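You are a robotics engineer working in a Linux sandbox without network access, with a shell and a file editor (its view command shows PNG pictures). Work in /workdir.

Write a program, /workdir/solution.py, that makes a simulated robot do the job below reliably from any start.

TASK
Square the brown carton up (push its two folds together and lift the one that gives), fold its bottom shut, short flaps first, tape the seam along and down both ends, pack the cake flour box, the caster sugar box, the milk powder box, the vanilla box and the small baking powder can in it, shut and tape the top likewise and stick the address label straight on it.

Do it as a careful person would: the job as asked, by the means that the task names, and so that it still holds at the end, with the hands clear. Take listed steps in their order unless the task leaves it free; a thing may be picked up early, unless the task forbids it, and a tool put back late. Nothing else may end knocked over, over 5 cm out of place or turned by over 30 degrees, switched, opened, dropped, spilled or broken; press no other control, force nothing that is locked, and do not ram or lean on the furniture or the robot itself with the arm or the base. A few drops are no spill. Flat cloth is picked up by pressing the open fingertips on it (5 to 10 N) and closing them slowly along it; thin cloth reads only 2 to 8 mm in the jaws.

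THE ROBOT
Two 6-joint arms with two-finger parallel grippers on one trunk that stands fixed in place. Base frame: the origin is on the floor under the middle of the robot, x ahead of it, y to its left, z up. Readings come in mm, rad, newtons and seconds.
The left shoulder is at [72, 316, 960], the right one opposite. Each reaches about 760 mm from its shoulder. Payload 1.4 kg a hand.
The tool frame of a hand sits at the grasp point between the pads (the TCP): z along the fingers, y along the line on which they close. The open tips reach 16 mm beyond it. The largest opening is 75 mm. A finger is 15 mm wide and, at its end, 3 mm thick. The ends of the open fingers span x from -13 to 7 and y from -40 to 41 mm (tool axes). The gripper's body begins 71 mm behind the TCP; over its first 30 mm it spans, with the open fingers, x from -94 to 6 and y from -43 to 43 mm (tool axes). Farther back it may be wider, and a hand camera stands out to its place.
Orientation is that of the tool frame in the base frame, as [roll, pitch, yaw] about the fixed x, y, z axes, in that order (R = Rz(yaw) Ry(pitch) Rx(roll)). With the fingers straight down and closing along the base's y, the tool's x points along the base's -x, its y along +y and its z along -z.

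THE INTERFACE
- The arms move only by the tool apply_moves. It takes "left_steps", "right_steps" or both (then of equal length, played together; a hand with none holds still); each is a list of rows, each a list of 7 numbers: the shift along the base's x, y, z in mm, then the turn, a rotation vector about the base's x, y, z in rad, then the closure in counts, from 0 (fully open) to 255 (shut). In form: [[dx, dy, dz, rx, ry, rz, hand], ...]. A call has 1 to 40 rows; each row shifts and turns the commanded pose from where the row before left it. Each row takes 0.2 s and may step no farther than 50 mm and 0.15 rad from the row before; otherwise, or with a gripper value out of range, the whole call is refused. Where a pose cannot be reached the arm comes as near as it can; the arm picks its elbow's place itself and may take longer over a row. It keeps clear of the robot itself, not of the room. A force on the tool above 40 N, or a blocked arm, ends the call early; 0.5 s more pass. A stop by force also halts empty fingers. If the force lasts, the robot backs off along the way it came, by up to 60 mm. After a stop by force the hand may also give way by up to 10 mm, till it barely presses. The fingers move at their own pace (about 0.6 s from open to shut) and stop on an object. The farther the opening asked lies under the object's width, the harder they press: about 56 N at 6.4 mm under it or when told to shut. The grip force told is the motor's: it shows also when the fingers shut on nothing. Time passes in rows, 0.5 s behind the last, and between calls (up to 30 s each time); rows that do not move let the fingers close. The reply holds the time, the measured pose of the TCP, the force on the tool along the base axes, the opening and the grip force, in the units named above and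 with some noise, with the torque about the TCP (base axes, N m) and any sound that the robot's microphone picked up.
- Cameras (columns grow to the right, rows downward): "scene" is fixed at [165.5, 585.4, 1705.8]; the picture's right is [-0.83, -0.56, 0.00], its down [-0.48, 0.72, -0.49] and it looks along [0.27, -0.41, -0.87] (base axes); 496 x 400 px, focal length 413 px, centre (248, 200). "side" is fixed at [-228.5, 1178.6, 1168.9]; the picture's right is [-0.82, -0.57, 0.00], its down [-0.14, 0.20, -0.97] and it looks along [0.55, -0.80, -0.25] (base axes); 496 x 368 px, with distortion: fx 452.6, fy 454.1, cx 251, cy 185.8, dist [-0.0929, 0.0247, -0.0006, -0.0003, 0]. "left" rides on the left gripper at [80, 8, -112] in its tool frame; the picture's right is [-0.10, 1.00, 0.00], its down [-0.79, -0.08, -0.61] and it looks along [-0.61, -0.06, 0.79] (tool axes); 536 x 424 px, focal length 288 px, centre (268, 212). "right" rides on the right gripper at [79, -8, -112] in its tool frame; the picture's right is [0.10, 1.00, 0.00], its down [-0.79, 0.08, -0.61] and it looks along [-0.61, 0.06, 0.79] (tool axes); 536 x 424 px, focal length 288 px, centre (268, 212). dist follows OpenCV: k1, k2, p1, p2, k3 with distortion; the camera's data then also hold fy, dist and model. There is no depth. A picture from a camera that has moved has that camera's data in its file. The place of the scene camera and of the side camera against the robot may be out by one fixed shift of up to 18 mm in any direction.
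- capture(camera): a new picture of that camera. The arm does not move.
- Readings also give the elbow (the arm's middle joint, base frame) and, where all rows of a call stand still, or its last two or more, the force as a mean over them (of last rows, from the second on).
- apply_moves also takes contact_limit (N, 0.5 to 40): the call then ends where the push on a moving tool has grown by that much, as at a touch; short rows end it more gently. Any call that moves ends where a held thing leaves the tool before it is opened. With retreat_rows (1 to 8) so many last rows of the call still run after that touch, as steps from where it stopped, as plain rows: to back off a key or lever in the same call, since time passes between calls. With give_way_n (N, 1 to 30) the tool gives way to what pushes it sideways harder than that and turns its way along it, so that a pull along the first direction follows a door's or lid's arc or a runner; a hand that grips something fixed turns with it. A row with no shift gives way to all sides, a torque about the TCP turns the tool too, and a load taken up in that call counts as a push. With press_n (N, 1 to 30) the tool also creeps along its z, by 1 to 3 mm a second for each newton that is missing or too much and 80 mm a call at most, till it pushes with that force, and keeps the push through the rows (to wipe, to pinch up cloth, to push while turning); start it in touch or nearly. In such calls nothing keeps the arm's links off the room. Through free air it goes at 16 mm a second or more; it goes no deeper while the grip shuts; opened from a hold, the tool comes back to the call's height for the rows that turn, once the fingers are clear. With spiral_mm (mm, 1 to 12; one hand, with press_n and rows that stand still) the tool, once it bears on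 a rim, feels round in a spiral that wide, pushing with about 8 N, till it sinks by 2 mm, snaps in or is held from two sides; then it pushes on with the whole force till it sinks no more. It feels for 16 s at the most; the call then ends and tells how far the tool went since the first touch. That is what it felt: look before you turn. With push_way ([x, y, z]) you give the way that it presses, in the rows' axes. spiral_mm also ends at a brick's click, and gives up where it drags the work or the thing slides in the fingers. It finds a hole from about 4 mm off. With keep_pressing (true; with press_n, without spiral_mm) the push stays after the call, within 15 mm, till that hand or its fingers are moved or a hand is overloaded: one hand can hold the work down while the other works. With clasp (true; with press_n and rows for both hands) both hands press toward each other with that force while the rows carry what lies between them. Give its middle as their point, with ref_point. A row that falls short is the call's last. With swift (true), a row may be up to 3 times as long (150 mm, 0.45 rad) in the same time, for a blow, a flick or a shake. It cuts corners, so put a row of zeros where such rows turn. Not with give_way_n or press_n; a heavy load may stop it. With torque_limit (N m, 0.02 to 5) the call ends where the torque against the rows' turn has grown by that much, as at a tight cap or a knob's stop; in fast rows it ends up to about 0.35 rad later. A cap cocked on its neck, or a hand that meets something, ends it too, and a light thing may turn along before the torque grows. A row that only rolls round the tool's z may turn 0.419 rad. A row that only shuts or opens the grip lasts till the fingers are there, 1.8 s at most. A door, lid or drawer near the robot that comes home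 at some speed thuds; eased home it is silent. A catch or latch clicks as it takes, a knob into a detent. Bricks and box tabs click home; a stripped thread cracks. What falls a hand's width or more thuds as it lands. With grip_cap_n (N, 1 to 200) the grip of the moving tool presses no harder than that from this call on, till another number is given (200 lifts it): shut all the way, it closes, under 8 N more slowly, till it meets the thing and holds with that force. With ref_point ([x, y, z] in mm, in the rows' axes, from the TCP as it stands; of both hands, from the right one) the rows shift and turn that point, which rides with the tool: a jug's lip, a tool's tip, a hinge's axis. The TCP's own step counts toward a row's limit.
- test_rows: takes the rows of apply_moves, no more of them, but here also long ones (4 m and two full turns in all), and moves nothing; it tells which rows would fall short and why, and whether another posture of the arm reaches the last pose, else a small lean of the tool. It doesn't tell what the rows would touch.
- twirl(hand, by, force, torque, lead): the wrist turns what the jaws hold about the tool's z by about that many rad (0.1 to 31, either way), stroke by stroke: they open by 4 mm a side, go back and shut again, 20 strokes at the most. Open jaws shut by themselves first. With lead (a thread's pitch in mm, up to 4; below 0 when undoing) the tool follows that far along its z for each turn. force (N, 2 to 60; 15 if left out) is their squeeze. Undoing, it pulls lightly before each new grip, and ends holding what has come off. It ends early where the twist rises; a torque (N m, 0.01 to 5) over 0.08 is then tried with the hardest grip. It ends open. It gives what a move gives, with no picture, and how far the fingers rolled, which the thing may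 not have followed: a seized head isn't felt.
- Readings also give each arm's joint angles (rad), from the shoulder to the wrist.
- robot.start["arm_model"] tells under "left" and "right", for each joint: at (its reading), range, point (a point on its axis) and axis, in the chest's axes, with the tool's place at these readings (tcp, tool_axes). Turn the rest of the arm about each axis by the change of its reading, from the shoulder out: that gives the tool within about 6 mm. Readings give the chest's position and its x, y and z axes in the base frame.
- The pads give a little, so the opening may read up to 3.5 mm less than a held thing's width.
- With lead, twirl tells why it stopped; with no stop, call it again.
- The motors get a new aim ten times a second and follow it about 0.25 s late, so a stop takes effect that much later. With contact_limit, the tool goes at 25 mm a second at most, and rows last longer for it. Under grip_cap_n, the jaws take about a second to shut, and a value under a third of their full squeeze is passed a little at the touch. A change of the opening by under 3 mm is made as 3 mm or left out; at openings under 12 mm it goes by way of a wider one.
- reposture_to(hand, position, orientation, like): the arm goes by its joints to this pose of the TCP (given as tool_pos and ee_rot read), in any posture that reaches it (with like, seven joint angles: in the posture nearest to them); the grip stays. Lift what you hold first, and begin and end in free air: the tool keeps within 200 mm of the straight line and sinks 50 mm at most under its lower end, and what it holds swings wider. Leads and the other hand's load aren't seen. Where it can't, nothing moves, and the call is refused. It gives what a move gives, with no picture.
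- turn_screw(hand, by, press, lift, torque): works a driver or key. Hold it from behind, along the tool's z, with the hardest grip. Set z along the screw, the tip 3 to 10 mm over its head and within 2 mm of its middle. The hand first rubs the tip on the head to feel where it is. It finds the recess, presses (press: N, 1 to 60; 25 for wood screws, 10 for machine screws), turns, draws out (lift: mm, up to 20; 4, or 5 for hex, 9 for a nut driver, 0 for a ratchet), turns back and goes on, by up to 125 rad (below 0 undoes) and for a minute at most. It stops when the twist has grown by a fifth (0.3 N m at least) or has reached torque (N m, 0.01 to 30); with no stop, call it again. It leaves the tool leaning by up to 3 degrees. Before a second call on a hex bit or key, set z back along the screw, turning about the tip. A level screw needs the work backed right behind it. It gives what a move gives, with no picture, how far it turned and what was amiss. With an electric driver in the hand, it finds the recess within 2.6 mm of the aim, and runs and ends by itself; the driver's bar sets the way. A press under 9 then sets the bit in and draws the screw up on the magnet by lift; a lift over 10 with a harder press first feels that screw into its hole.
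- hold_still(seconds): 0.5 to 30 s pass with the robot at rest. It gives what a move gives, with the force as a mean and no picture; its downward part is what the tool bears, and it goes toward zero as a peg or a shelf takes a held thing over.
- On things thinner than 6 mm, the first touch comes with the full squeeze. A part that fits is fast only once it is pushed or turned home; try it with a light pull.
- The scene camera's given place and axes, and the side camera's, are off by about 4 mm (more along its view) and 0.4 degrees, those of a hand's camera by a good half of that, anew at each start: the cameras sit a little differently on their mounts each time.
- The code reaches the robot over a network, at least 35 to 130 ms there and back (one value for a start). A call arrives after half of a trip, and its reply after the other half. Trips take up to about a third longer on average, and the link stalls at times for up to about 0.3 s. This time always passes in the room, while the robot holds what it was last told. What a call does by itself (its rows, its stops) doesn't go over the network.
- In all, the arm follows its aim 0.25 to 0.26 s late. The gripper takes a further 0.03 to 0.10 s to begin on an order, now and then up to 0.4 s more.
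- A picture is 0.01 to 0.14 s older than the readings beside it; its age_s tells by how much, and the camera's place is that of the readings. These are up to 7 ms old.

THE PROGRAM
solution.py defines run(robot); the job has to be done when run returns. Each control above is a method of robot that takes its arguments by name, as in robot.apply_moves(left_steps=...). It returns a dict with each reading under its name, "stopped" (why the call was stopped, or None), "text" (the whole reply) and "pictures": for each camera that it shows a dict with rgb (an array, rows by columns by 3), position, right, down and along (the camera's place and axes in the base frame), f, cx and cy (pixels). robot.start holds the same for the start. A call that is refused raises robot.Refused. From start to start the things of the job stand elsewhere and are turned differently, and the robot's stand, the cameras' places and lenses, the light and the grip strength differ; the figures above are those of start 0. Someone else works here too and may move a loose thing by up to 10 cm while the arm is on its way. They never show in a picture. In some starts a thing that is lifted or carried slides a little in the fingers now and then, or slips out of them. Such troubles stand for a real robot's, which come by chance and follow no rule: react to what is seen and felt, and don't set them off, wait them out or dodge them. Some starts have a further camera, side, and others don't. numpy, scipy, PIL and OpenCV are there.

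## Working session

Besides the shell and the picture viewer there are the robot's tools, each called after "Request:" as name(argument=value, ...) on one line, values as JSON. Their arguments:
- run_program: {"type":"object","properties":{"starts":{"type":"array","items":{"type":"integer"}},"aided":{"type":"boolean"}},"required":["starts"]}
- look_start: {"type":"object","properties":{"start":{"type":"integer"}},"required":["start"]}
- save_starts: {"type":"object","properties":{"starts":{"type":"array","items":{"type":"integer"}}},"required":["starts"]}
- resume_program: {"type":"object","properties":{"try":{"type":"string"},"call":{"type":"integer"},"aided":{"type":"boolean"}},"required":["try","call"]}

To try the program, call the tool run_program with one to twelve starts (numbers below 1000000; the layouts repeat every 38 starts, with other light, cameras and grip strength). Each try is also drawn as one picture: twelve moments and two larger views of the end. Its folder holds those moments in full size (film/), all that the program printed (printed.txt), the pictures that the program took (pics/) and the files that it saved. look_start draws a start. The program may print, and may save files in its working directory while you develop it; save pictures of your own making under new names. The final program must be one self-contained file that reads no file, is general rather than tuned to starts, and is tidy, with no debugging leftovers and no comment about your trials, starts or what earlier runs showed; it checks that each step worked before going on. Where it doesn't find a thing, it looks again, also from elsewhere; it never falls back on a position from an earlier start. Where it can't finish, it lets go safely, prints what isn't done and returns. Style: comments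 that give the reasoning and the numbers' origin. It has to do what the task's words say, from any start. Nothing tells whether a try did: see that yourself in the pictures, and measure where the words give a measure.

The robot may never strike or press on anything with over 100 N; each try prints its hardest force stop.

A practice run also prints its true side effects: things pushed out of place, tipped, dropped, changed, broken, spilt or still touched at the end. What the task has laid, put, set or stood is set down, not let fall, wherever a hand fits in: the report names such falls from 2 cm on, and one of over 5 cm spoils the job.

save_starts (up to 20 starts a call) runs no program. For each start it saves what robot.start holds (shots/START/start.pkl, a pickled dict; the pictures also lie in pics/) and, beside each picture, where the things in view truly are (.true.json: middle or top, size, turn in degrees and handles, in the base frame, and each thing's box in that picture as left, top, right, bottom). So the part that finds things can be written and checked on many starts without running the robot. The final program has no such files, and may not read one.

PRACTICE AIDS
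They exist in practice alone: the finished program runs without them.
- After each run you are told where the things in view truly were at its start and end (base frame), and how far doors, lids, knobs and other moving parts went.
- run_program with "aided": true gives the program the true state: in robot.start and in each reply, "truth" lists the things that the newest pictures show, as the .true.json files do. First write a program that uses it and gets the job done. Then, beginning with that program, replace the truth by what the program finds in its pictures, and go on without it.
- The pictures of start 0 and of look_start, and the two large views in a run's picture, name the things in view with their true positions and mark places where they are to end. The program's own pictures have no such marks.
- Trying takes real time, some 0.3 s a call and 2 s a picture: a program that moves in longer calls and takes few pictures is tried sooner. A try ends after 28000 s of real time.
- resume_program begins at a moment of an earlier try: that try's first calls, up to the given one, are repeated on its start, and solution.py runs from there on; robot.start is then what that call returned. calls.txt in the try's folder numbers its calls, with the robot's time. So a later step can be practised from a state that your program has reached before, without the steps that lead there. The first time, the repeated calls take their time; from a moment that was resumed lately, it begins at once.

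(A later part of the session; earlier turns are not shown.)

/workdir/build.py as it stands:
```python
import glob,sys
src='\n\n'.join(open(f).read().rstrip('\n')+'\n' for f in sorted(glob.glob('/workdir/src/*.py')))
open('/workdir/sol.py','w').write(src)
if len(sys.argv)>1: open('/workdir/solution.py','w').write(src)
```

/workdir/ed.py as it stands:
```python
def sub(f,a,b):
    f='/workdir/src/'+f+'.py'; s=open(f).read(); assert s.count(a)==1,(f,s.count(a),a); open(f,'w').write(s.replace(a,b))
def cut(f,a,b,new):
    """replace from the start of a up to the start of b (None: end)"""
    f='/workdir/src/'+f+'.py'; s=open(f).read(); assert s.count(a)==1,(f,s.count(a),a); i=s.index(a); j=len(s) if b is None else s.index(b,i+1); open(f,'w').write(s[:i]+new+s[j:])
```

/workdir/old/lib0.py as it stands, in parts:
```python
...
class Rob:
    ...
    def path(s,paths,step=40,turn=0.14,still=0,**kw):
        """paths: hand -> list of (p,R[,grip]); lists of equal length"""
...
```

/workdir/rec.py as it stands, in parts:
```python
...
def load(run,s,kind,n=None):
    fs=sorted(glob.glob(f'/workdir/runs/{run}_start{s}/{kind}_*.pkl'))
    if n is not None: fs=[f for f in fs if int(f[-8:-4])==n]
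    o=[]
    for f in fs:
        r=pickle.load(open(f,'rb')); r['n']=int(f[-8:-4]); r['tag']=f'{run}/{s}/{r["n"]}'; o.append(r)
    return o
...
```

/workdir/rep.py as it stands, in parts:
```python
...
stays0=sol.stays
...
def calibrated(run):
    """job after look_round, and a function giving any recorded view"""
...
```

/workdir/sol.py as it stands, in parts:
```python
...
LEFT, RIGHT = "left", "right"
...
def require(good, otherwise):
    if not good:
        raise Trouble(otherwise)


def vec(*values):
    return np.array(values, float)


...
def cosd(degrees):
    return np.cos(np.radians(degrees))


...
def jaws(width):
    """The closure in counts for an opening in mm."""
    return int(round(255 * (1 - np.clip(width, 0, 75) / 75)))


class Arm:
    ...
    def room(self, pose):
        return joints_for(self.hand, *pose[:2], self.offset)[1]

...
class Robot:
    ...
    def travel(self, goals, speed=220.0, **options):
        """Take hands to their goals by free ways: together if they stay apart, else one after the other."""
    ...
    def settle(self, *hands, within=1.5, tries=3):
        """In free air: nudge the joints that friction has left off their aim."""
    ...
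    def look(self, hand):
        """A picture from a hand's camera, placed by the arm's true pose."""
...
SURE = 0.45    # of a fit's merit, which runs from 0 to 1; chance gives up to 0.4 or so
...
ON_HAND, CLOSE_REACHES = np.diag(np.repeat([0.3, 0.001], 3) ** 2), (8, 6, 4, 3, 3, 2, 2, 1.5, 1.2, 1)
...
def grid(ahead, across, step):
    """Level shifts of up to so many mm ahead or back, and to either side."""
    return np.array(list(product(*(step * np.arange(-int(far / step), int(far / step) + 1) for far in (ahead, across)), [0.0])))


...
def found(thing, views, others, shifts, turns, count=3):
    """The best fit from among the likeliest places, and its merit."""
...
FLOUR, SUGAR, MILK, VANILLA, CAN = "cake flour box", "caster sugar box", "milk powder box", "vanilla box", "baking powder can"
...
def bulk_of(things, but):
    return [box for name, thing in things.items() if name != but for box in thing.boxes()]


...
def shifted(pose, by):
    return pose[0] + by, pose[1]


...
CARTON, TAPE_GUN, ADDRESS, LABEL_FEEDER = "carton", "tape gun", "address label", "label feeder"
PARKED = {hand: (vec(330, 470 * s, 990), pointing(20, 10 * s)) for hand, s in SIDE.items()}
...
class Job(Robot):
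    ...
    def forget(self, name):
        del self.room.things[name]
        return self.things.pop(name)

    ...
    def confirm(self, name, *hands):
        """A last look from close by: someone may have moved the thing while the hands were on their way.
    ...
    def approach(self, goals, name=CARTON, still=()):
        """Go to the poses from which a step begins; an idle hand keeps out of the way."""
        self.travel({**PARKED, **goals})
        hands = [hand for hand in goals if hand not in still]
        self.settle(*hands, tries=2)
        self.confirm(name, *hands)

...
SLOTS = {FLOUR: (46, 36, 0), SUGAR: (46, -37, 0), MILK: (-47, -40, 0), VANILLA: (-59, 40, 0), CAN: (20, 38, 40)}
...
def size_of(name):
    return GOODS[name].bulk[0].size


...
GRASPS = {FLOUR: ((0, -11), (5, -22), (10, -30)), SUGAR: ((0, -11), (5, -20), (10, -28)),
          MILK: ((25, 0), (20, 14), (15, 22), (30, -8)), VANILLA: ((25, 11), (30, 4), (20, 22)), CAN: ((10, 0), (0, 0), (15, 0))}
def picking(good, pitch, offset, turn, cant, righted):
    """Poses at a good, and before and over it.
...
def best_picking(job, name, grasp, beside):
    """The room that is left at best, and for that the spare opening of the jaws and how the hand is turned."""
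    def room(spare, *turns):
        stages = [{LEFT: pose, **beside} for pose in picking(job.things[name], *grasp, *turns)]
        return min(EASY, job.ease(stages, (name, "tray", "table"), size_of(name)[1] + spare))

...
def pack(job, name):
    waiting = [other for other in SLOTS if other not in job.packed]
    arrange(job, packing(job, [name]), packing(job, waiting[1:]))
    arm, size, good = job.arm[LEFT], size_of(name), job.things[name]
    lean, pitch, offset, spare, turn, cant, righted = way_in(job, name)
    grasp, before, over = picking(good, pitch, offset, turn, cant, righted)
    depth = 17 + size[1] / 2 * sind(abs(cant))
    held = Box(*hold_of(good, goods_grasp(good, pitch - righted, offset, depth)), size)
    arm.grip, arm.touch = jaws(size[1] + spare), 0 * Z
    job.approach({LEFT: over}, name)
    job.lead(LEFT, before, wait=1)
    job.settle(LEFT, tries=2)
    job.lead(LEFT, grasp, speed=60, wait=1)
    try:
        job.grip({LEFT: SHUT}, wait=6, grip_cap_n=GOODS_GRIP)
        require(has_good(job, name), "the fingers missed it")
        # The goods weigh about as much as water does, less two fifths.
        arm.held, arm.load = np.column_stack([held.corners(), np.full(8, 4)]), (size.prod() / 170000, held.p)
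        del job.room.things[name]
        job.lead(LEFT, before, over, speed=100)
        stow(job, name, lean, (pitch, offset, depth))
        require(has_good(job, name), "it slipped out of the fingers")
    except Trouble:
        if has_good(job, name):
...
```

View /workdir/v/a.png

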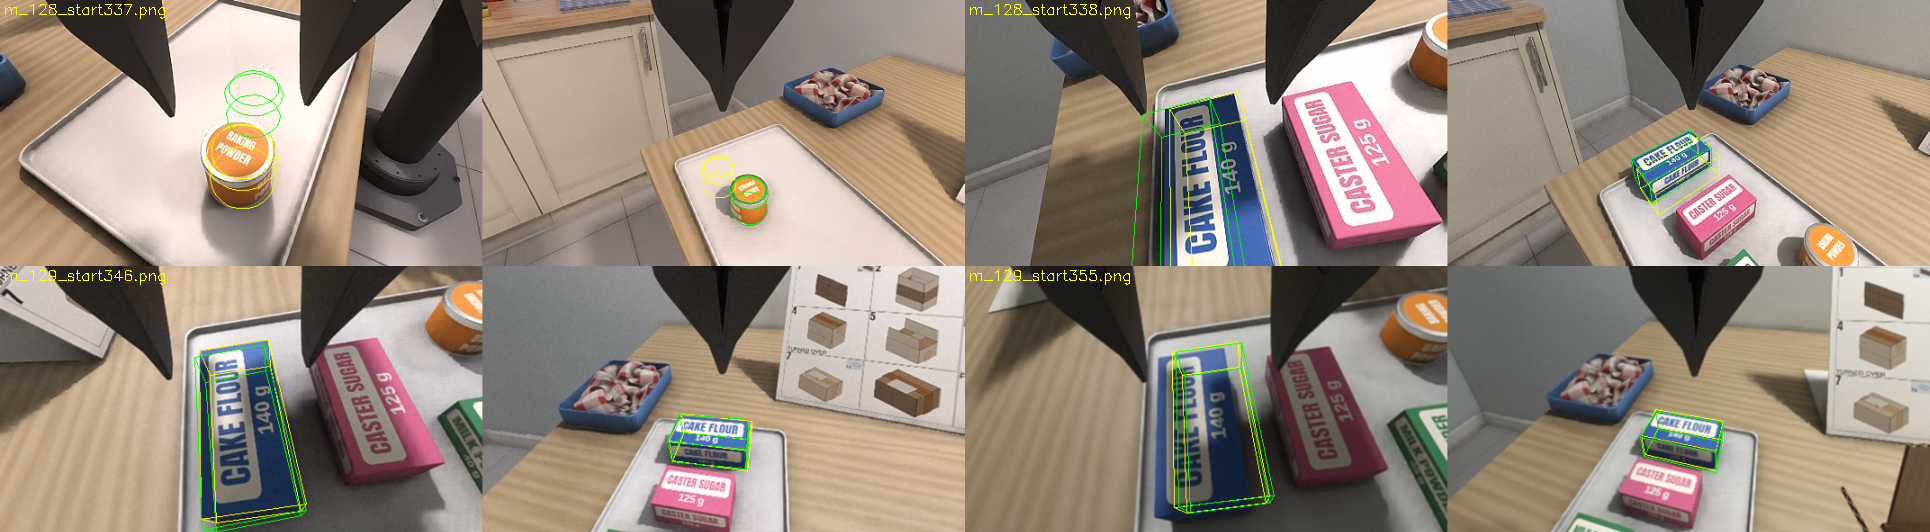

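```bash
cd /workdir && sed -n 1,180p src/l_pack.py; grep -n "ON_HAND" -B6 -A8 src/j_tape.py | sed -n 1,60p; grep -n "def settle" -A22 src/b_robot.py
```

```text
# ----------------------------------------------------------------------------------------------
# Packing. The hand is 200 mm long with its camera, so the flaps are first bent out of its way.
# ----------------------------------------------------------------------------------------------
def spreading(carton, hand, tilt, angle, gap=0.0, height=0.0, force=0.0):
    """The left fingertip inside the far flap, the right one inside the near flap."""
    wall = FAR if hand == LEFT else NEAR
    (crease, way, _), inward = carton.flap(wall, angle), -carton.wall(wall)[1]
    R = rot(cross(Z, inward), -10) @ from_the_end(hand, carton.along, tilt)
    return *touching(crease + 52 * way + gap * inward + height * Z, inward, R), -force * inward


def spreading_work(hand):
    places = (0, 15, 45), (-22, 0, 0)
    return Work(lambda carton, tilt: [{hand: spreading(carton, hand, tilt, *place)} for place in places], (33, 40))


def splaying(carton, tilts, angle, gap=0.0, height=0.0, force=0.0):
    """Each fingertip inside its short flap."""
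    return {hand: (*shifted(short_flap_splay(carton, hand, angle, tilt, gap), height * Z), force * carton.flap(hand, angle)[2])
            for hand, tilt in zip(SIDE, tilts)}


SPREAD = {hand: spreading_work(hand) for hand in SIDE}
SPLAY = Work(lambda carton, *tilts: [splaying(carton, tilts, 0, 20, 45), splaying(carton, tilts, -52)], (12, 24), (26, 38, 14))
OPENING = [*SPREAD.values(), SPLAY]


def spread_long_flaps(job):
    """Leaning in ever so little, they would jam the short flaps."""
    arrange(job, SPREAD.values(), [SPLAY, *packing(job, SLOTS)])
    carton, tilts = job.carton, {hand: job.choose(SPREAD[hand])[0] for hand in SIDE}

    def stage(angle, *more):
        return {hand: spreading(carton, hand, tilts[hand], angle, *more) for hand in SIDE}

    for arm in job.arm.values():
        arm.grip, arm.touch = SHUT, TIP
    job.approach({hand: pose[:2] for hand, pose in stage(None, 15, 45).items()})
    job.lead_both(stage(None, 15), stage(None, 6), stage(-22, 0, 0, 6), speed=60, wait=2)
    job.pause(CREEP / 2)
    job.lead_both(stage(None, 4), stage(None, 8, 45), speed=70)
    job.locate(CARTON, carton.folded(near=-8, far=-8))
    require(max(job.carton.flaps[UP, NEAR], job.carton.flaps[UP, FAR]) < 1, "a long flap still leans in")


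def splay_short_flaps(job):
    """To their stop at 45 degrees, from where they come back to 35. That takes some 6 N."""
    arrange(job, [SPLAY], packing(job, SLOTS))
    carton = job.carton
    stage, first = partial(splaying, carton, job.choose(SPLAY)), min(carton.flaps[UP, hand] for hand in SIDE)
    job.approach({hand: pose[:2] for hand, pose in stage(None, 20, 45).items()})
    pushes = [stage(first + share * (-52 - first), force=7 * share) for share in np.linspace(0.2, 1, 5)]
    job.lead_both(stage(None, 16), stage(None), *pushes, speed=70, wait=2)
    job.pause(CREEP / 2)
    job.lead_both(stage(-40, force=2), stage(-25), stage(-25, 25, 30), speed=90)
    job.locate(CARTON, carton.folded(left=-34, right=-34))
    require(max(job.carton.flaps[UP, hand] for hand in SIDE) < -14, "a short flap is still in the way")


# Where the goods go, in this order: along the seam, away from the robot, and over the carton's floor.
# The boxes lie lengthwise in two rows with room for a finger between them; the can stands on the flour.
# The long boxes go to the left end, for there the hand's camera must stay back from the flap.
SLOTS = {FLOUR: (46, 36, 0), SUGAR: (46, -37, 0), MILK: (-47, -40, 0), VANILLA: (-59, 40, 0), CAN: (20, 38, 40)}
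GOODS_GRIP = 16     # N: twenty times the heaviest box's weight, and gentle on card


def size_of(name):
    return GOODS[name].bulk[0].size


def slot(carton, name, lean=0.0):
    """A good in its place; leant, its top tips toward the carton's middle and it stands on its inner edge."""
    (along, away, height), size = SLOTS[name], size_of(name)
    middle = carton.p + along * carton.along + away * carton.away + (height + size[2] / 2 + CARD - HIGH / 2) * Z
    edge, tip = np.sign(away) * size[1] / 2 * carton.away + size[2] / 2 * Z, rot(carton.along, -np.sign(away) * lean)
    return GOODS[name].at(middle - edge + tip @ edge, tip @ np.column_stack([carton.along, -carton.away, Z]))


def goods_grasp(good, pitch, offset, depth=17.0):
    """Across the good's width, the tips so deep; pitched, so that the hand's body rises clear of the right flap."""
    return good.p + good.R @ vec(offset, 0, good.bulk[0].size[2] / 2 + 16 - depth), good.R @ rot(Y, pitch) @ frame(-Z, x=X)


def lowering(carton, name, lean, grasp, heights):
    """The hand so high over a good's place. At the top, the wrist's range asks for a pitch of 25 degrees."""
    good, heights = slot(carton, name, lean), np.minimum(heights, 185 - SLOTS[name][2])
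    (p, R), more = goods_grasp(good, *grasp), max(25 - grasp[0], 0)
    return [(p + height * good.R[:, 2], rot(good.R[:, 1], more * max(height - 25, 0) / 160) @ R) for height in heights]


# The grasps, as pitch and offset, with which the hand's camera clears the left flap and its fingers the right one.
GRASPS = {FLOUR: ((0, -11), (5, -22), (10, -30)), SUGAR: ((0, -11), (5, -20), (10, -28)),
          MILK: ((25, 0), (20, 14), (15, 22), (30, -8)), VANILLA: ((25, 11), (30, 4), (20, 22)), CAN: ((10, 0), (0, 0), (15, 0))}


def picking(good, pitch, offset, turn, cant, righted):
    """Poses at a good, and before and over it.

    Canted sideways, the hand reaches farther; righted from its pitch, it clears the robot. The good tips into line later.
    """
    good = good.changed(vec(0, 0, 0, 0, 0, turn))
    pose, tip = goods_grasp(good, pitch - righted, offset), rot(good.R[:, 0], cant)
    grasp = with_point(pose[0] + pose[1] @ TIP, tip @ pose[1])
    return grasp, shifted(grasp, 32 * tip[:, 2]), shifted(grasp, 42 * tip[:, 2] + 15 * Z)


def best_picking(job, name, grasp, beside):
    """The room that is left at best, and for that the spare opening of the jaws and how the hand is turned."""
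    def room(spare, *turns):
        stages = [{LEFT: pose, **beside} for pose in picking(job.things[name], *grasp, *turns)]
        return min(EASY, job.ease(stages, (name, "tray", "table"), size_of(name)[1] + spare))

    choices = product((22, 14), range(0, 360, 20 if name == CAN else 180), (0, -7, 7, -14, 14, -20, 20), {0, grasp[0]})
    return max(((room(*choice), *choice) for choice in choices), key=lambda c: c[0] + (c[1] - abs(c[3])) / 4 - c[4] / 3)


def packing(job, names):
    """Lowering these goods into the carton, and fetching them from beside its splayed flaps."""
    def works(name):
        poses = picking(job.things[name], *GRASPS[name][0], *best_picking(job, name, GRASPS[name][0], {})[2:])
        return (Work(lambda carton, grasp: [{LEFT: pose} for pose in lowering(carton, name, 12, grasp, (0, 80, 185))],
                     GRASPS[name]),
                Work(lambda carton: [{LEFT: pose, CARTON: carton.folded(left=-38, near=-10, far=-10)} for pose in poses],
                     touches=(*GOODS, "tray", "table", "robot"), slack=np.inf))

    return [work for name in names for work in works(name)]


def way_in(job, name):
    """The lean, the grasp's pitch and offset, and the picking that keep the hand farthest from all else."""
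    # Flaps and walls are thickened outward, so that a finger that pokes through one shows as deep in it.
    panels = job.carton.boxes()
    boxes = [Box(panel.p + 38 * panel.R[:, 1], panel.R, panel.size + 76 * Y) for panel in panels[:4] + panels[8:]]
    boxes += [box for packed in job.packed for box in slot(job.carton, packed).boxes()]
    pickings = {grasp: best_picking(job, name, grasp, {CARTON: job.carton}) for grasp in GRASPS[name]}

    def score(lean, grasp):
        poses = lowering(job.carton, name, lean, grasp, (0, 25, 50, 80, 110, 185))
        gap = min(gaps(arm_balls(LEFT, joints_for(LEFT, *pose)[0], size_of(name)[1] + 6), boxes).min() for pose in poses[:-1])
        reach = min(job.arm[LEFT].room(pose) for pose in poses)
        room, *_, righted = pickings[grasp]
        return min(gap, 8) + 2 * min(room, ENOUGH) + 300 * min(reach, 0.05) - 0.05 * lean - 0.1 * (abs(grasp[1]) + righted)

    lean, grasp = max(product((8, 11, 14), pickings), key=lambda choice: score(*choice))
    return lean, *grasp, *pickings[grasp][1:]


def has_good(job, name):
    """The pads give by up to 3.5 mm; canted jaws span a box on the slant, which is up to 8 mm more."""
    return -5 < job.arm[LEFT].width - size_of(name)[1] < 9


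def let_go_of(job, name, good):
    """The cap on the grip is lifted only when the jaws are off the good, but then in any case."""
    arm, wider = job.arm[LEFT], jaws(max(size_of(name)[1] + 9, job.arm[LEFT].width + 6))
    arm.held, arm.load = None, (0.0, 0 * Z)
    job.note(name, good)
    try:
        job.grip({LEFT: wider}, wait=3)
    finally:
        job.grip({LEFT: wider}, wait=1, grip_cap_n=200)


def stow(job, name, lean, grasp):
    job.bring(LEFT, lambda carton: lowering(carton, name, lean, grasp, [185])[0])
    require(has_good(job, name), "it slipped out of the fingers")
    # A hand that stops short has set the good on its neighbour: there is room toward the right end.
    for along in (0, -9):
        low, down = (shifted(pose, along * job.carton.along) for pose in lowering(job.carton, name, lean, grasp, (42, -1)))
        job.lead(LEFT, low, speed=90, wait=1)
        job.settle(LEFT, tries=1)
        job.lead(LEFT, down, speed=40, wait=1)
        if job.arm[LEFT].pose()[0][2] < down[0][2] + 13:
            break


def note_packed(job, name):
    job.packed.append(name)
    job.forget(name)

90-def measure_hold(job):
91-    """The gun may slide or droop between the jaws. The hand's camera sees its roll, free of any error of the arm."""
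92-    arm, (p, R) = job.arm[RIGHT], job.hold
93-    require(has_gun(arm), "the gun slipped out of the fingers")
94-    arm.held = None
95-    view = job.look(RIGHT)
96:    (view.p, view.R), view.doubt = hold_of(view, arm.pose()), ON_HAND
97-    for slips in ([(0, 0)], product((0, 10, 20, -10), (0, 10, 20, -10))):
98-        guesses = [GUN.at(rot(Y, -droop) @ p + slide * X, rot(Y, -droop) @ R) for slide, droop in slips]
99-        fits = [fitted(guess, (4, 1.5, 4, 1, 3, 0.3), [view], [], CLOSE_REACHES) for guess in guesses]
100-        gun, views = max(fits, key=lambda fit: merit(*fit, []))
101-        if merit(gun, views, []) > 0.33:
102-            return have_gun(job, gun.pose)
103-    have_gun(job, job.hold)
104-
229:    def settle(self, *hands, within=1.5, tries=3):
230-        """In free air: nudge the joints that friction has left off their aim."""
231-        for _ in range(tries):
232-            commands = {}
233-            for hand in hands:
234-                arm = self.arm[hand]
235-                p, R = arm.pose()
236-                if max(np.linalg.norm(p - arm.aim[0]), 120 * np.linalg.norm(rotvec(R @ arm.aim[1].T))) < within:
237-                    continue
238-                q = arm.reading_for(arm.aim)
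239-                error = q - arm.q
240-                off = np.abs(error) > np.radians([0.1, 0.12, 0.12, 0.25, 0.25, 0.4])
241-                onward = off & (error * arm.way > 0)
242-                arm.bias = np.clip(arm.bias + np.where(onward, 0.9 * error, 0.4 * error * off), -0.04, 0.04)
243-                arm.way = np.where(off & ~onward, 0.8 * np.sign(error), arm.way)
244-                commands[hand] = [arm.command_for(q)] * 2
245-            if not commands:
246-                return
247-            self.play(commands)
248-
249-    def catch_up(self, hands, axes, within=3.0):
250-        """Under load the hands trail their aims: aim beyond by what is still missing along these axes."""
251-        arms = [self.arm[hand] for hand in hands]
```

```bash
cd /workdir && cat > wb4.py <<'E'
import sys,os,json,glob,time
import rep,sol
from sol import *
run=sys.argv[1]
job,view=rep.calibrated(run)
out=[]
for f in sorted(glob.glob('/workdir/runs/%s/pics/*_left.json'%run)):
    n=int(os.path.basename(f).split('_')[0])
    if not 330<n<720: continue
    d=json.load(open(f))
    if d['position'][2]>1080 or np.linalg.norm(vec(*d['position'][:2])-job.things['tray'].p[:2])>330: continue
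    v=view(n,75); p,R=v.tool
    name=min(SLOTS,key=lambda k:np.linalg.norm(job.things[k].p[:2]-(p+45*R[:,2])[:2])); t=job.things[name]
    if np.linalg.norm(t.p[:2]-(p+45*R[:,2])[:2])>45: continue
    v=view(n,min(75,size_of(name)[1]+30)); st=rep.stays0(t,[v],[]); v.doubt=ON_HAND; t0=time.process_time()
    g,s=found(t,[v],[],grid(21,21,3),(-3,0,3))
    out.append('%d %s%s y%+.0f (%.0f,%.0f,%.0f) %.2f'%(n,name.split()[-2][:4] if name!=MILK else 'milk','' if st else '!',(g.p-t.p)@R[:,1],*(g.p-t.p),s))
print(run,' | '.join(out))
E
export OPENBLAS_NUM_THREADS=1; time (echo 129_start355 128_start336 128_start342 129_start348 129_start349 129_start356 129_start346 128_start334 | tr ' ' '\n' | xargs -P2 -n1 python3 wb4.py)
```

```text
128_start336 412 flou y+1 (2,1,-3) 0.76 | 435 suga y+1 (1,-0,-3) 0.77 | 460 milk! y+21 (22,9,-0) 0.55 | 477 suga! y-25 (18,-19,0) 0.10 | 482 milk! y+20 (24,22,-3) 0.82 | 521 vani y+0 (1,1,-3) 0.76 | 546 powd y+0 (-0,3,1) 0.53
129_start355 433 flou! y+11 (11,5,-1) 0.75 | 465 powd y-1 (2,0,0) 0.52 | 468 powd y+1 (2,2,-2) 0.43 | 482 flou! y+6 (5,9,3) 0.31 | 539 suga! y+6 (6,-1,-5) 0.75 | 547 powd y-2 (10,3,-1) 0.41 | 575 milk y+3 (3,-2,-5) 0.76 | 607 vani! y-3 (3,4,-3) 0.67 | 632 powd y+2 (2,0,1) 0.50
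128_start342 417 flou y+2 (-1,2,-1) 0.60 | 441 suga! y+7 (-4,7,1) 0.76 | 477 milk y+2 (3,3,-3) 0.77 | 501 vani y+2 (4,3,-4) 0.73 | 526 powd! y-4 (-5,1,2) 0.47 | 535 vani! y-17 (16,-12,0) 0.11
129_start348 458 flou y+1 (1,1,-1) 0.78 | 482 suga y-0 (-0,-0,-2) 0.77 | 505 milk y+0 (0,-1,-1) 0.77 | 530 vani! y+20 (20,13,1) 0.14 | 544 suga! y-27 (22,-21,0) 0.07 | 549 milk! y-7 (-6,10,0) 0.17 | 571 powd y-0 (-1,-2,2) 0.51 | 580 suga! y-5 (3,-5,-0) 0.01
129_start349 435 flou! y+5 (5,0,-0) 0.77 | 472 suga y+2 (2,1,-2) 0.76 | 496 milk y-1 (1,1,-2) 0.72 | 521 vani y-0 (0,1,-3) 0.68 | 545 powd y+2 (0,-8,-1) 0.39
129_start356 532 flou! y+7 (7,4,-2) 0.76 | 568 suga y+1 (1,-1,-3) 0.75 | 595 milk y+1 (-1,1,-3) 0.75 | 630 vani y+2 (-2,1,-2) 0.70 | 654 powd y-5 (-3,-9,-2) 0.47
128_start334 410 flou y-1 (-1,-1,-2) 0.76 | 433 suga y-0 (1,-1,-2) 0.76 | 469 milk! y-17 (-4,-17,0) 0.15 | 515 vani y-1 (2,-1,-3) 0.72 | 540 powd y-2 (-2,-0,2) 0.37
129_start346 412 flou y+0 (1,-1,-4) 0.77 | 434 flou y+0 (1,5,-3) 0.78 | 459 suga y+0 (-0,1,-3) 0.76 | 484 milk y-0 (-0,1,-3) 0.78 | 508 vani y-1 (-1,0,-2) 0.75 | 532 powd y-1 (-2,-1,-0) 0.55
real	2m40.142s
user	5m10.341s
sys	0m4.775s
```

```bash
cd /workdir && cat > e3.py <<'E'
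from ed import *
sub('l_pack','''def has_good(job, name):
    """The pads give by up to 3.5 mm; canted jaws span a box on the slant, which is up to 8 mm more."""
    return -5 < job.arm[LEFT].width - size_of(name)[1] < 9
''','''def aimed_by_sight(job, name, poses):
    """Go to the last of these poses, over a good, and shift them to where the hand's camera sees it, as far as the arm reaches.

    That takes out the arm's own error, which at full reach is as much as the 10 mm that the jaws have to spare.
    A fit that is not clear, or farther off than that explains, calls for the usual check.
    """
    job.travel({**PARKED, LEFT: poses[-1]})
    job.settle(LEFT, tries=2)
    good, view = job.things[name], job.look(LEFT)
    view.doubt = ON_HAND
    seen, sure = found(good, [view], bulk_of(job.things, name), grid(15, 15, 3), (-3, 0, 3))
    off = (seen.p - good.p) * (1, 1, 0)
    if sure < SURE + 0.15 or np.linalg.norm(off) > 16 or seen.R[:, 0] @ good.R[:, 0] < cosd(6):
        job.confirm(name, LEFT)
        return poses
    choices = [[shifted(pose, share * off) for pose in poses] for share in (1, 0.5, 0)]
    return max(choices, key=lambda choice: min(0.03, *map(job.arm[LEFT].room, choice)))


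def has_good(job, name):
    """The pads give by up to 3.5 mm; canted jaws span a box on the slant, which is up to 11 mm more."""
    return -5 < job.arm[LEFT].width - size_of(name)[1] < 12
''')
sub('l_pack','''    grasp, before, over = picking(good, pitch, offset, turn, cant, righted)
    depth =''','''    depth =''')
sub('l_pack','''    job.approach({LEFT: over}, name)
''','''    grasp, before, over = aimed_by_sight(job, name, picking(good, pitch, offset, turn, cant, righted))
''')
sub('l_pack','''require(has_good(job, name), "the fingers missed it")''','''require(has_good(job, name), f"the fingers missed it: they are {arm.width:.0f} mm apart")''')
E
PYTHONPATH=/workdir python3 e3.py && python3 build.py && python3 lint.py; grep -n "def room" -A6 src/b_robot.py; grep -n "cannot reach\|fell short" -B4 -A2 src/b_robot.py src/b_room.py | head -70; export OPENBLAS_NUM_THREADS=1
cat > wb5.py <<'E'
import sys
import rep,sol
from sol import *
run,*items=sys.argv[1].split(',')
job,view=rep.calibrated(run)
files=sorted((int(f.split('/')[-1].split('_')[0]),f) for f in __import__('glob').glob(job.link.dir+'/pics/*_left.png'))
job.forget(CARTON)
for it in items:
    name,n=it.split(':'); name=getattr(sol,name); g=GRASPS[name][0]; c=best_picking(job,name,g,{})
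    poses=picking(job.things[name],*g,*c[2:]); job.arm[LEFT].grip=jaws(size_of(name)[1]+c[1]); job.doubted={}
    job.link.files=[f for f in files if f[0]==int(n)]*2
    try: new=aimed_by_sight(job,name,poses); print(run,name,c,'shift',new[0][0]-poses[0][0],'room',[round(job.arm[LEFT].room(p),3) for p in (*poses,*new)],'pics left',len(job.link.files))
    except Trouble as t: print(run,name,t)
E
echo 129_start355,FLOUR:433,SUGAR:539,MILK:575,VANILLA:607,CAN:632 128_start336,FLOUR:412,MILK:460,CAN:546 | tr ' ' '\n' | xargs -P2 -n1 python3 wb5.py
```

```text
unused []
unused members set()
unused in refined {'others', 'views'}
3204 lines; over 130: 0
67:    def room(self, pose):
68-        return joints_for(self.hand, *pose[:2], self.offset)[1]
69-
70-    def balls(self, q=None):
71-        return arm_balls(self.hand, joints_for(self.hand, *self.aim)[0] if q is None else q, self.width, self.held)
72-
73-    def command_for(self, q):
src/b_robot.py-126-        stopped, short = self.reading["stopped"], re.search(r"out of reach.*?row (\d+)", self.reading["text"])
src/b_robot.py-127-        for hand, steps in commands.items():
src/b_robot.py-128-            arm = self.arm[hand]
src/b_robot.py-129-            if short:
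src/b_robot.py:130:                # The command then ends somewhere within the row that fell short.
src/b_robot.py-131-                last = int(short[1])
src/b_robot.py-132-                arm.command, arm.aim, arm.astray = between(*[arm.command, *steps][last - 1:last + 1], 0.5), arm.pose(), True
--
src/b_robot.py-135-            arm.grip = steps[-1][2]
src/b_robot.py-136-        for arm in self.arm.values() if stopped else ():
src/b_robot.py-137-            # The robot has then set both commands to the poses that it measured.
src/b_robot.py-138-            arm.command, arm.aim, arm.push, arm.astray = arm.read_pose, arm.pose(), 0 * Z, True
src/b_robot.py:139:        require(not stopped and not short, stopped or "a move fell short")
src/b_robot.py-140-
src/b_robot.py-141-    def restate(self, arm):
--
src/b_robot.py-164-                last[hand] = b
src/b_robot.py-165-        for hand in paths:
src/b_robot.py-166-            for point in points[hand]:
src/b_robot.py-167-                if self.arm[hand].room(point[:2]) < -0.03:
src/b_robot.py:168:                    raise Trouble(f"the {hand} arm cannot reach {np.round(point[0])}")
src/b_robot.py-169-        commands = {}
src/b_robot.py-170-        for hand in paths:
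128_start336 cake flour box (10.0, 22, 0, 0, 0) shift [1.6 1.4 0. ] room [np.float64(0.378), np.float64(0.378), np.float64(0.378), np.float64(0.373), np.float64(0.373), np.float64(0.373)] pics left 1
   c 460 aimed_by_sight:13 [11.]  the milk powder box is not where it was
128_start336 milk powder box the milk powder box is not where it was
128_start336 baking powder can (10.0, 22, 80, -14, 0) shift [0. 0. 0.] room [np.float64(0.139), np.float64(0.134), np.float64(0.133), np.float64(0.139), np.float64(0.134), np.float64(0.133)] pics left 0
   (flipped verdict at 546 to False)
   c 546 aimed_by_sight:13 [48.]  the baking powder can is not where it was
128_start336 baking powder can the baking powder can is not where it was
129_start355 cake flour box (np.float64(9.438419187188673), 22, 0, -7, 0) shift [11.2  4.5  0. ] room [np.float64(0.351), np.float64(0.338), np.float64(0.296), np.float64(0.236), np.float64(0.225), np.float64(0.183)] pics left 1
129_start355 caster sugar box (10.0, 22, 0, 0, 0) shift [ 6.4 -1.   0. ] room [np.float64(0.461), np.float64(0.461), np.float64(0.461), np.float64(0.465), np.float64(0.465), np.float64(0.465)] pics left 1
129_start355 milk powder box (np.float64(8.119537112369947), 22, 180, 0, 0) shift [ 3.  -1.7  0. ] room [np.float64(0.73), np.float64(0.73), np.float64(0.73), np.float64(0.723), np.float64(0.723), np.float64(0.723)] pics left 1
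129_start355 vanilla box (10.0, 22, 180, 0, 0) shift [3.  2.9 0. ] room [np.float64(0.744), np.float64(0.744), np.float64(0.744), np.float64(0.751), np.float64(0.751), np.float64(0.751)] pics left 1
129_start355 baking powder can (10.0, 22, 80, 0, 0) shift [0. 0. 0.] room [np.float64(0.273), np.float64(0.273), np.float64(0.273), np.float64(0.273), np.float64(0.273), np.float64(0.273)] pics left 0
   (flipped verdict at 632 to False)
   c 632 aimed_by_sight:13 [46.]  the baking powder can is not where it was
129_start355 baking powder can the baking powder can is not where it was
```

```bash
cd /workdir && python3 build.py x && cmp sol.py solution.py && cp solution.py old/solution_130clean.py && tail -12 solution.py
```

```text
def run(robot):
    job = Job(robot)
    for k, (_, step) in enumerate(STEPS):
        try:
            step(job)
        except Trouble as trouble:
            print(f"Stopped: {trouble}. Not done: {', '.join(name for name, _ in STEPS[k:])}.")
            break
    job.withdraw()
    with suppress(Trouble):
        job.travel(PARKED)
```

Request:
run_program(starts=[355,346,357,358,359,360,361,362,363,364,365,366])

```text
start 355: the program ran to its end; ended at 1673 s after 799 calls; force stops 0; side effects: none; picture: runs/131_start355/film.png
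truly, at the start (base frame, mm): brown carton middle [495.0, 93.0, 742.0], turned -85.0 degrees; cake flour box middle [605.0, 375.0, 764.0], turned -90.0 degrees; brown carton inside top [450.0, 89.0, 818.0], turned -85.0 degrees; caster sugar box middle [520.0, 375.0, 761.0], turned -90.0 degrees; milk powder box middle [443.0, 420.0, 759.0], turned -90.0 degrees; vanilla box middle [375.0, 415.0, 758.0], turned -90.0 degrees; small baking powder can middle [410.0, 317.0, 764.0], turned -90.0 degrees; address label middle [409.0, -441.0, 823.0], turned -87.0 degrees; label feeder middle [435.0, -440.0, 785.0], turned -87.0 degrees; tape board middle [491.0, -365.0, 744.0], turned -87.0 degrees; red tape gun middle [491.0, -290.0, 777.0], turned 3.0 degrees; brown carton right bottom flap middle [425.0, -99.0, 744.0], turned to -0.0 degrees (shut 90.0, open 0.0); brown carton back bottom flap middle [418.0, -64.0, 751.0], turned to 0.0 degrees (shut 90.0, open 0.0); brown carton right wall middle [509.0, -92.0, 744.0], turned to 2.0 degrees (shut 90.0, open 0.0); white goods tray middle [495.0, 375.0, 746.0], turned -90.0 degrees; brown carton back wall middle [507.0, -57.0, 751.0], turned to 178.0 degrees (shut 90.0, open 0.0)
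truly, at the end (base frame, mm): brown carton middle [512.0, 31.0, 792.0], turned -103.0 degrees; cake flour box middle [394.0, 10.0, 768.0], turned 78.0 degrees; brown carton inside top [437.0, 48.0, 748.0], turned -103.0 degrees; milk powder box middle [474.0, 70.0, 762.0], turned -103.0 degrees; vanilla box middle [409.0, 107.0, 761.0], turned -104.0 degrees; small baking powder can middle [395.0, 45.0, 805.0], turned 89.0 degrees; address label middle [477.0, 40.0, 845.0], turned -13.0 degrees; label feeder middle [435.0, -440.0, 785.0], turned -87.0 degrees; white goods tray middle [495.0, 375.0, 746.0], turned -90.0 degrees; tape board middle [491.0, -365.0, 744.0], turned -87.0 degrees; red tape gun middle [489.0, -286.0, 777.0], turned 3.0 degrees; brown carton left wall middle [461.0, 157.0, 792.0], turned to 89.2 degrees (shut 90.0, open 0.0); brown carton left top flap middle [453.0, 119.0, 839.0], turned to 90.0 degrees (shut 90.0, open 0.0); brown carton left bottom flap middle [453.0, 119.0, 745.0], turned to 89.7 degrees (shut 90.0, open 0.0); brown carton back top flap middle [399.0, 55.0, 843.0], turned to 90.2 degrees (shut 90.0, open 0.0); checked tea towel middle [707.0, 574.0, 762.0], its own corners [[624.0, 646.0, 745.0], [624.0, 513.0, 745.0], [780.0, 506.0, 780.0], [750.0, 646.0, 746.0]], 21% lying open
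truly, parts that move: brown carton right bottom flap turns from 90 (shut) to 0 (open) degrees: -0 at the start, -0 to 150.5 on the way, 89.7 at the end; brown carton back bottom flap turns from 90 (shut) to 0 (open) degrees: 0 at the start, -16.6 to 90.4 on the way, 90 at the end; brown carton right wall turns from 90 (shut) to 0 (open) degrees: 2 at the start, 2 to 135 on the way, 89.2 at the end; brown carton back wall turns from 90 (shut) to 0 (open) degrees: 178 at the start, 45 to 178 on the way, 90.8 at the end; brown carton left bottom flap turns from 90 (shut) to 0 (open) degrees: 0 at the start, 0 to 144.7 on the way, 89.7 at the end; brown carton left wall turns from 90 (shut) to 0 (open) degrees: 2 at the start, 2 to 135 on the way, 89.2 at the end; brown carton front bottom flap turns from 90 (shut) to 0 (open) degrees: 0 at the start, -1 to 90.4 on the way, 90 at the end; brown carton left top flap turns from 90 (shut) to 0 (open) degrees: 0 at the start, -56 to 123 on the way, 90 at the end

start 346: the program ran to its end; ended at 1082 s after 529 calls; force stops 0; side effects: kit tray was pushed out of place; picture: runs/131_start346/film.png
truly, at the start (base frame, mm): brown carton middle [515.0, 36.0, 742.0], turned -120.0 degrees; cake flour box middle [606.0, 319.0, 764.0], turned -90.0 degrees; brown carton inside top [477.0, 58.0, 818.0], turned -120.0 degrees; caster sugar box middle [521.0, 318.0, 761.0], turned -90.0 degrees; milk powder box middle [444.0, 363.0, 759.0], turned -90.0 degrees; vanilla box middle [376.0, 357.0, 758.0], turned -90.0 degrees; small baking powder can middle [412.0, 260.0, 764.0], turned -90.0 degrees; address label middle [410.0, -506.0, 823.0], turned -90.0 degrees; brown carton back bottom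 flap middle [363.0, -49.0, 751.0], turned to 0.0 degrees (shut 90.0, open 0.0); brown carton right bottom flap middle [349.0, -81.0, 744.0], turned to -0.0 degrees (shut 90.0, open 0.0); brown carton back wall middle [440.0, -94.0, 751.0], turned to 178.0 degrees (shut 90.0, open 0.0); brown carton right wall middle [422.0, -124.0, 744.0], turned to 2.0 degrees (shut 90.0, open 0.0); brown carton front bottom flap middle [439.0, 81.0, 742.0], turned to 0.0 degrees (shut 90.0, open 0.0); brown carton right top flap middle [496.0, -167.0, 744.0], turned to -0.0 degrees (shut 90.0, open 0.0); brown carton left bottom flap middle [460.0, 109.0, 748.0], turned to 0.0 degrees (shut 90.0, open 0.0); brown carton back top flap middle [517.0, -138.0, 751.0], turned to 0.0 degrees (shut 90.0, open 0.0)
truly, at the end (base frame, mm): brown carton middle [373.0, -55.0, 792.0], turned 129.0 degrees; cake flour box middle [681.0, 321.0, 764.0], turned -88.0 degrees; brown carton inside top [432.0, -7.0, 748.0], turned 129.0 degrees; caster sugar box middle [566.0, 319.0, 761.0], turned -89.0 degrees; milk powder box middle [489.0, 362.0, 759.0], turned -89.0 degrees; vanilla box middle [421.0, 355.0, 758.0], turned -89.0 degrees; small baking powder can middle [457.0, 258.0, 764.0], turned -89.0 degrees; address label middle [410.0, -506.0, 823.0], turned -90.0 degrees; label feeder middle [436.0, -506.0, 785.0], turned -90.0 degrees; tape board middle [495.0, -434.0, 744.0], turned -90.0 degrees; red tape gun middle [588.0, -399.0, 777.0], turned -76.0 degrees; white goods tray middle [551.0, 318.0, 746.0], turned -88.0 degrees; brown carton right top flap middle [346.0, 99.0, 870.0], turned to -36.3 degrees (shut 90.0, open 0.0); brown carton left top flap middle [515.0, -109.0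, 871.0], turned to -33.5 degrees (shut 90.0, open 0.0); brown carton front top flap middle [368.0, -59.0, 881.0], turned to -9.6 degrees (shut 90.0, open 0.0); brown carton right wall middle [361.0, 82.0, 792.0], turned to 88.5 degrees (shut 90.0, open 0.0)
truly, parts that move: brown carton back bottom flap turns from 90 (shut) to 0 (open) degrees: 0 at the start, -1.9 to 90.3 on the way, 90.2 at the end; brown carton right bottom flap turns from 90 (shut) to 0 (open) degrees: -0 at the start, -0 to 146.7 on the way, 89.9 at the end; brown carton back wall turns from 90 (shut) to 0 (open) degrees: 178 at the start, 45 to 178 on the way, 91.5 at the end; brown carton right wall turns from 90 (shut) to 0 (open) degrees: 2 at the start, 2 to 135 on the way, 88.5 at the end; brown carton front bottom flap turns from 90 (shut) to 0 (open) degrees: 0 at the start, -0.8 to 90.3 on the way, 90.2 at the end; brown carton right top flap turns from 90 (shut) to 0 (open) degrees: -0 at the start, -65.3 to -0 on the way, -36.3 at the end; brown carton left bottom flap turns from 90 (shut) to 0 (open) degrees: 0 at the start, 0 to 140 on the way, 89.9 at the end; brown carton back top flap turns from 90 (shut) to 0 (open) degrees: 0 at the start, -18 to 1.9 on the way, -6.9 at the end
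While trying to fold a long flap: the carton is not where it was.
While trying to pack the cake flour box: the fingers missed it: they are 0 mm apart.
While trying to pack the cake flour box: the fingers missed it: they are 0 mm apart.
While trying to pack the cake flour box: the left arm cannot reach [671. 343. 776.].
While trying to pack the cake flour box: the left arm cannot reach [674. 297. 776.].
While trying to pack the cake flour box: the left arm cannot reach [674. 296. 775.].
While trying to pack the cake flour box: the left arm cannot reach [674. 298. 775.].
Stopped: could not pack the cake flour box. Not done: packing, folding the top shut, taping the top, sticking the label on, putting the tape gun back.

start 357: the program ran to its end; ended at 1652 s after 794 calls; force stops 0; side effects: none; picture: runs/131_start357/film.png
truly, at the start (base frame, mm): brown carton middle [400.0, 148.0, 742.0], turned -92.0 degrees; cake flour box middle [384.0, 379.0, 764.0], turned 172.0 degrees; brown carton inside top [356.0, 149.0, 818.0], turned -92.0 degrees; caster sugar box middle [396.0, 463.0, 761.0], turned 172.0 degrees; milk powder box middle [452.0, 533.0, 759.0], turned 172.0 degrees; vanilla box middle [456.0, 601.0, 758.0], turned 172.0 degrees; small baking powder can middle [354.0, 581.0, 764.0], turned 172.0 degrees; address label middle [375.0, -378.0, 823.0], turned -88.0 degrees; brown carton back bottom flap middle [305.0, 1.0, 751.0], turned to 0.0 degrees (shut 90.0, open 0.0); brown carton right bottom flap middle [308.0, -34.0, 744.0], turned to -0.0 degrees (shut 90.0, open 0.0); brown carton back wall middle [394.0, -2.0, 751.0], turned to 178.0 degrees (shut 90.0, open 0.0); brown carton right wall middle [393.0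, -37.0, 744.0], turned to 2.0 degrees (shut 90.0, open 0.0); brown carton front bottom flap middle [311.0, 151.0, 742.0], turned to 0.0 degrees (shut 90.0, open 0.0); brown carton left bottom flap middle [317.0, 186.0, 748.0], turned to 0.0 degrees (shut 90.0, open 0.0); brown carton left wall middle [402.0, 183.0, 748.0], turned to 2.0 degrees (shut 90.0, open 0.0); brown carton back top flap middle [483.0, -6.0, 751.0], turned to 0.0 degrees (shut 90.0, open 0.0)
truly, at the end (base frame, mm): brown carton middle [488.0, 43.0, 792.0], turned -94.0 degrees; cake flour box middle [377.0, 12.0, 767.0], turned -96.0 degrees; brown carton inside top [412.0, 49.0, 748.0], turned -94.0 degrees; caster sugar box middle [445.0, -8.0, 765.0], turned -97.0 degrees; milk powder box middle [448.0, 83.0, 762.0], turned -96.0 degrees; vanilla box middle [373.0, 110.0, 761.0], turned -97.0 degrees; small baking powder can middle [380.0, 33.0, 806.0], turned -49.0 degrees; address label middle [450.0, 46.0, 845.0], turned -4.0 degrees; label feeder middle [401.0, -377.0, 785.0], turned -88.0 degrees; white goods tray middle [399.0, 488.0, 746.0], turned 172.0 degrees; tape board middle [458.0, -303.0, 744.0], turned -88.0 degrees; red tape gun middle [454.0, -226.0, 777.0], turned 1.0 degrees; brown carton left wall middle [420.0, 160.0, 792.0], turned to 89.7 degrees (shut 90.0, open 0.0); brown carton left top flap middle [417.0, 122.0, 839.0], turned to 90.0 degrees (shut 90.0, open 0.0); checked tea towel middle [657.0, 624.0, 762.0], its own corners [[574.0, 696.0, 745.0], [574.0, 563.0, 745.0], [730.0, 556.0, 780.0], [700.0, 696.0, 746.0]], 21% lying open; small blue tray middle [655.0, 625.0, 760.0], turned -90.0 degrees
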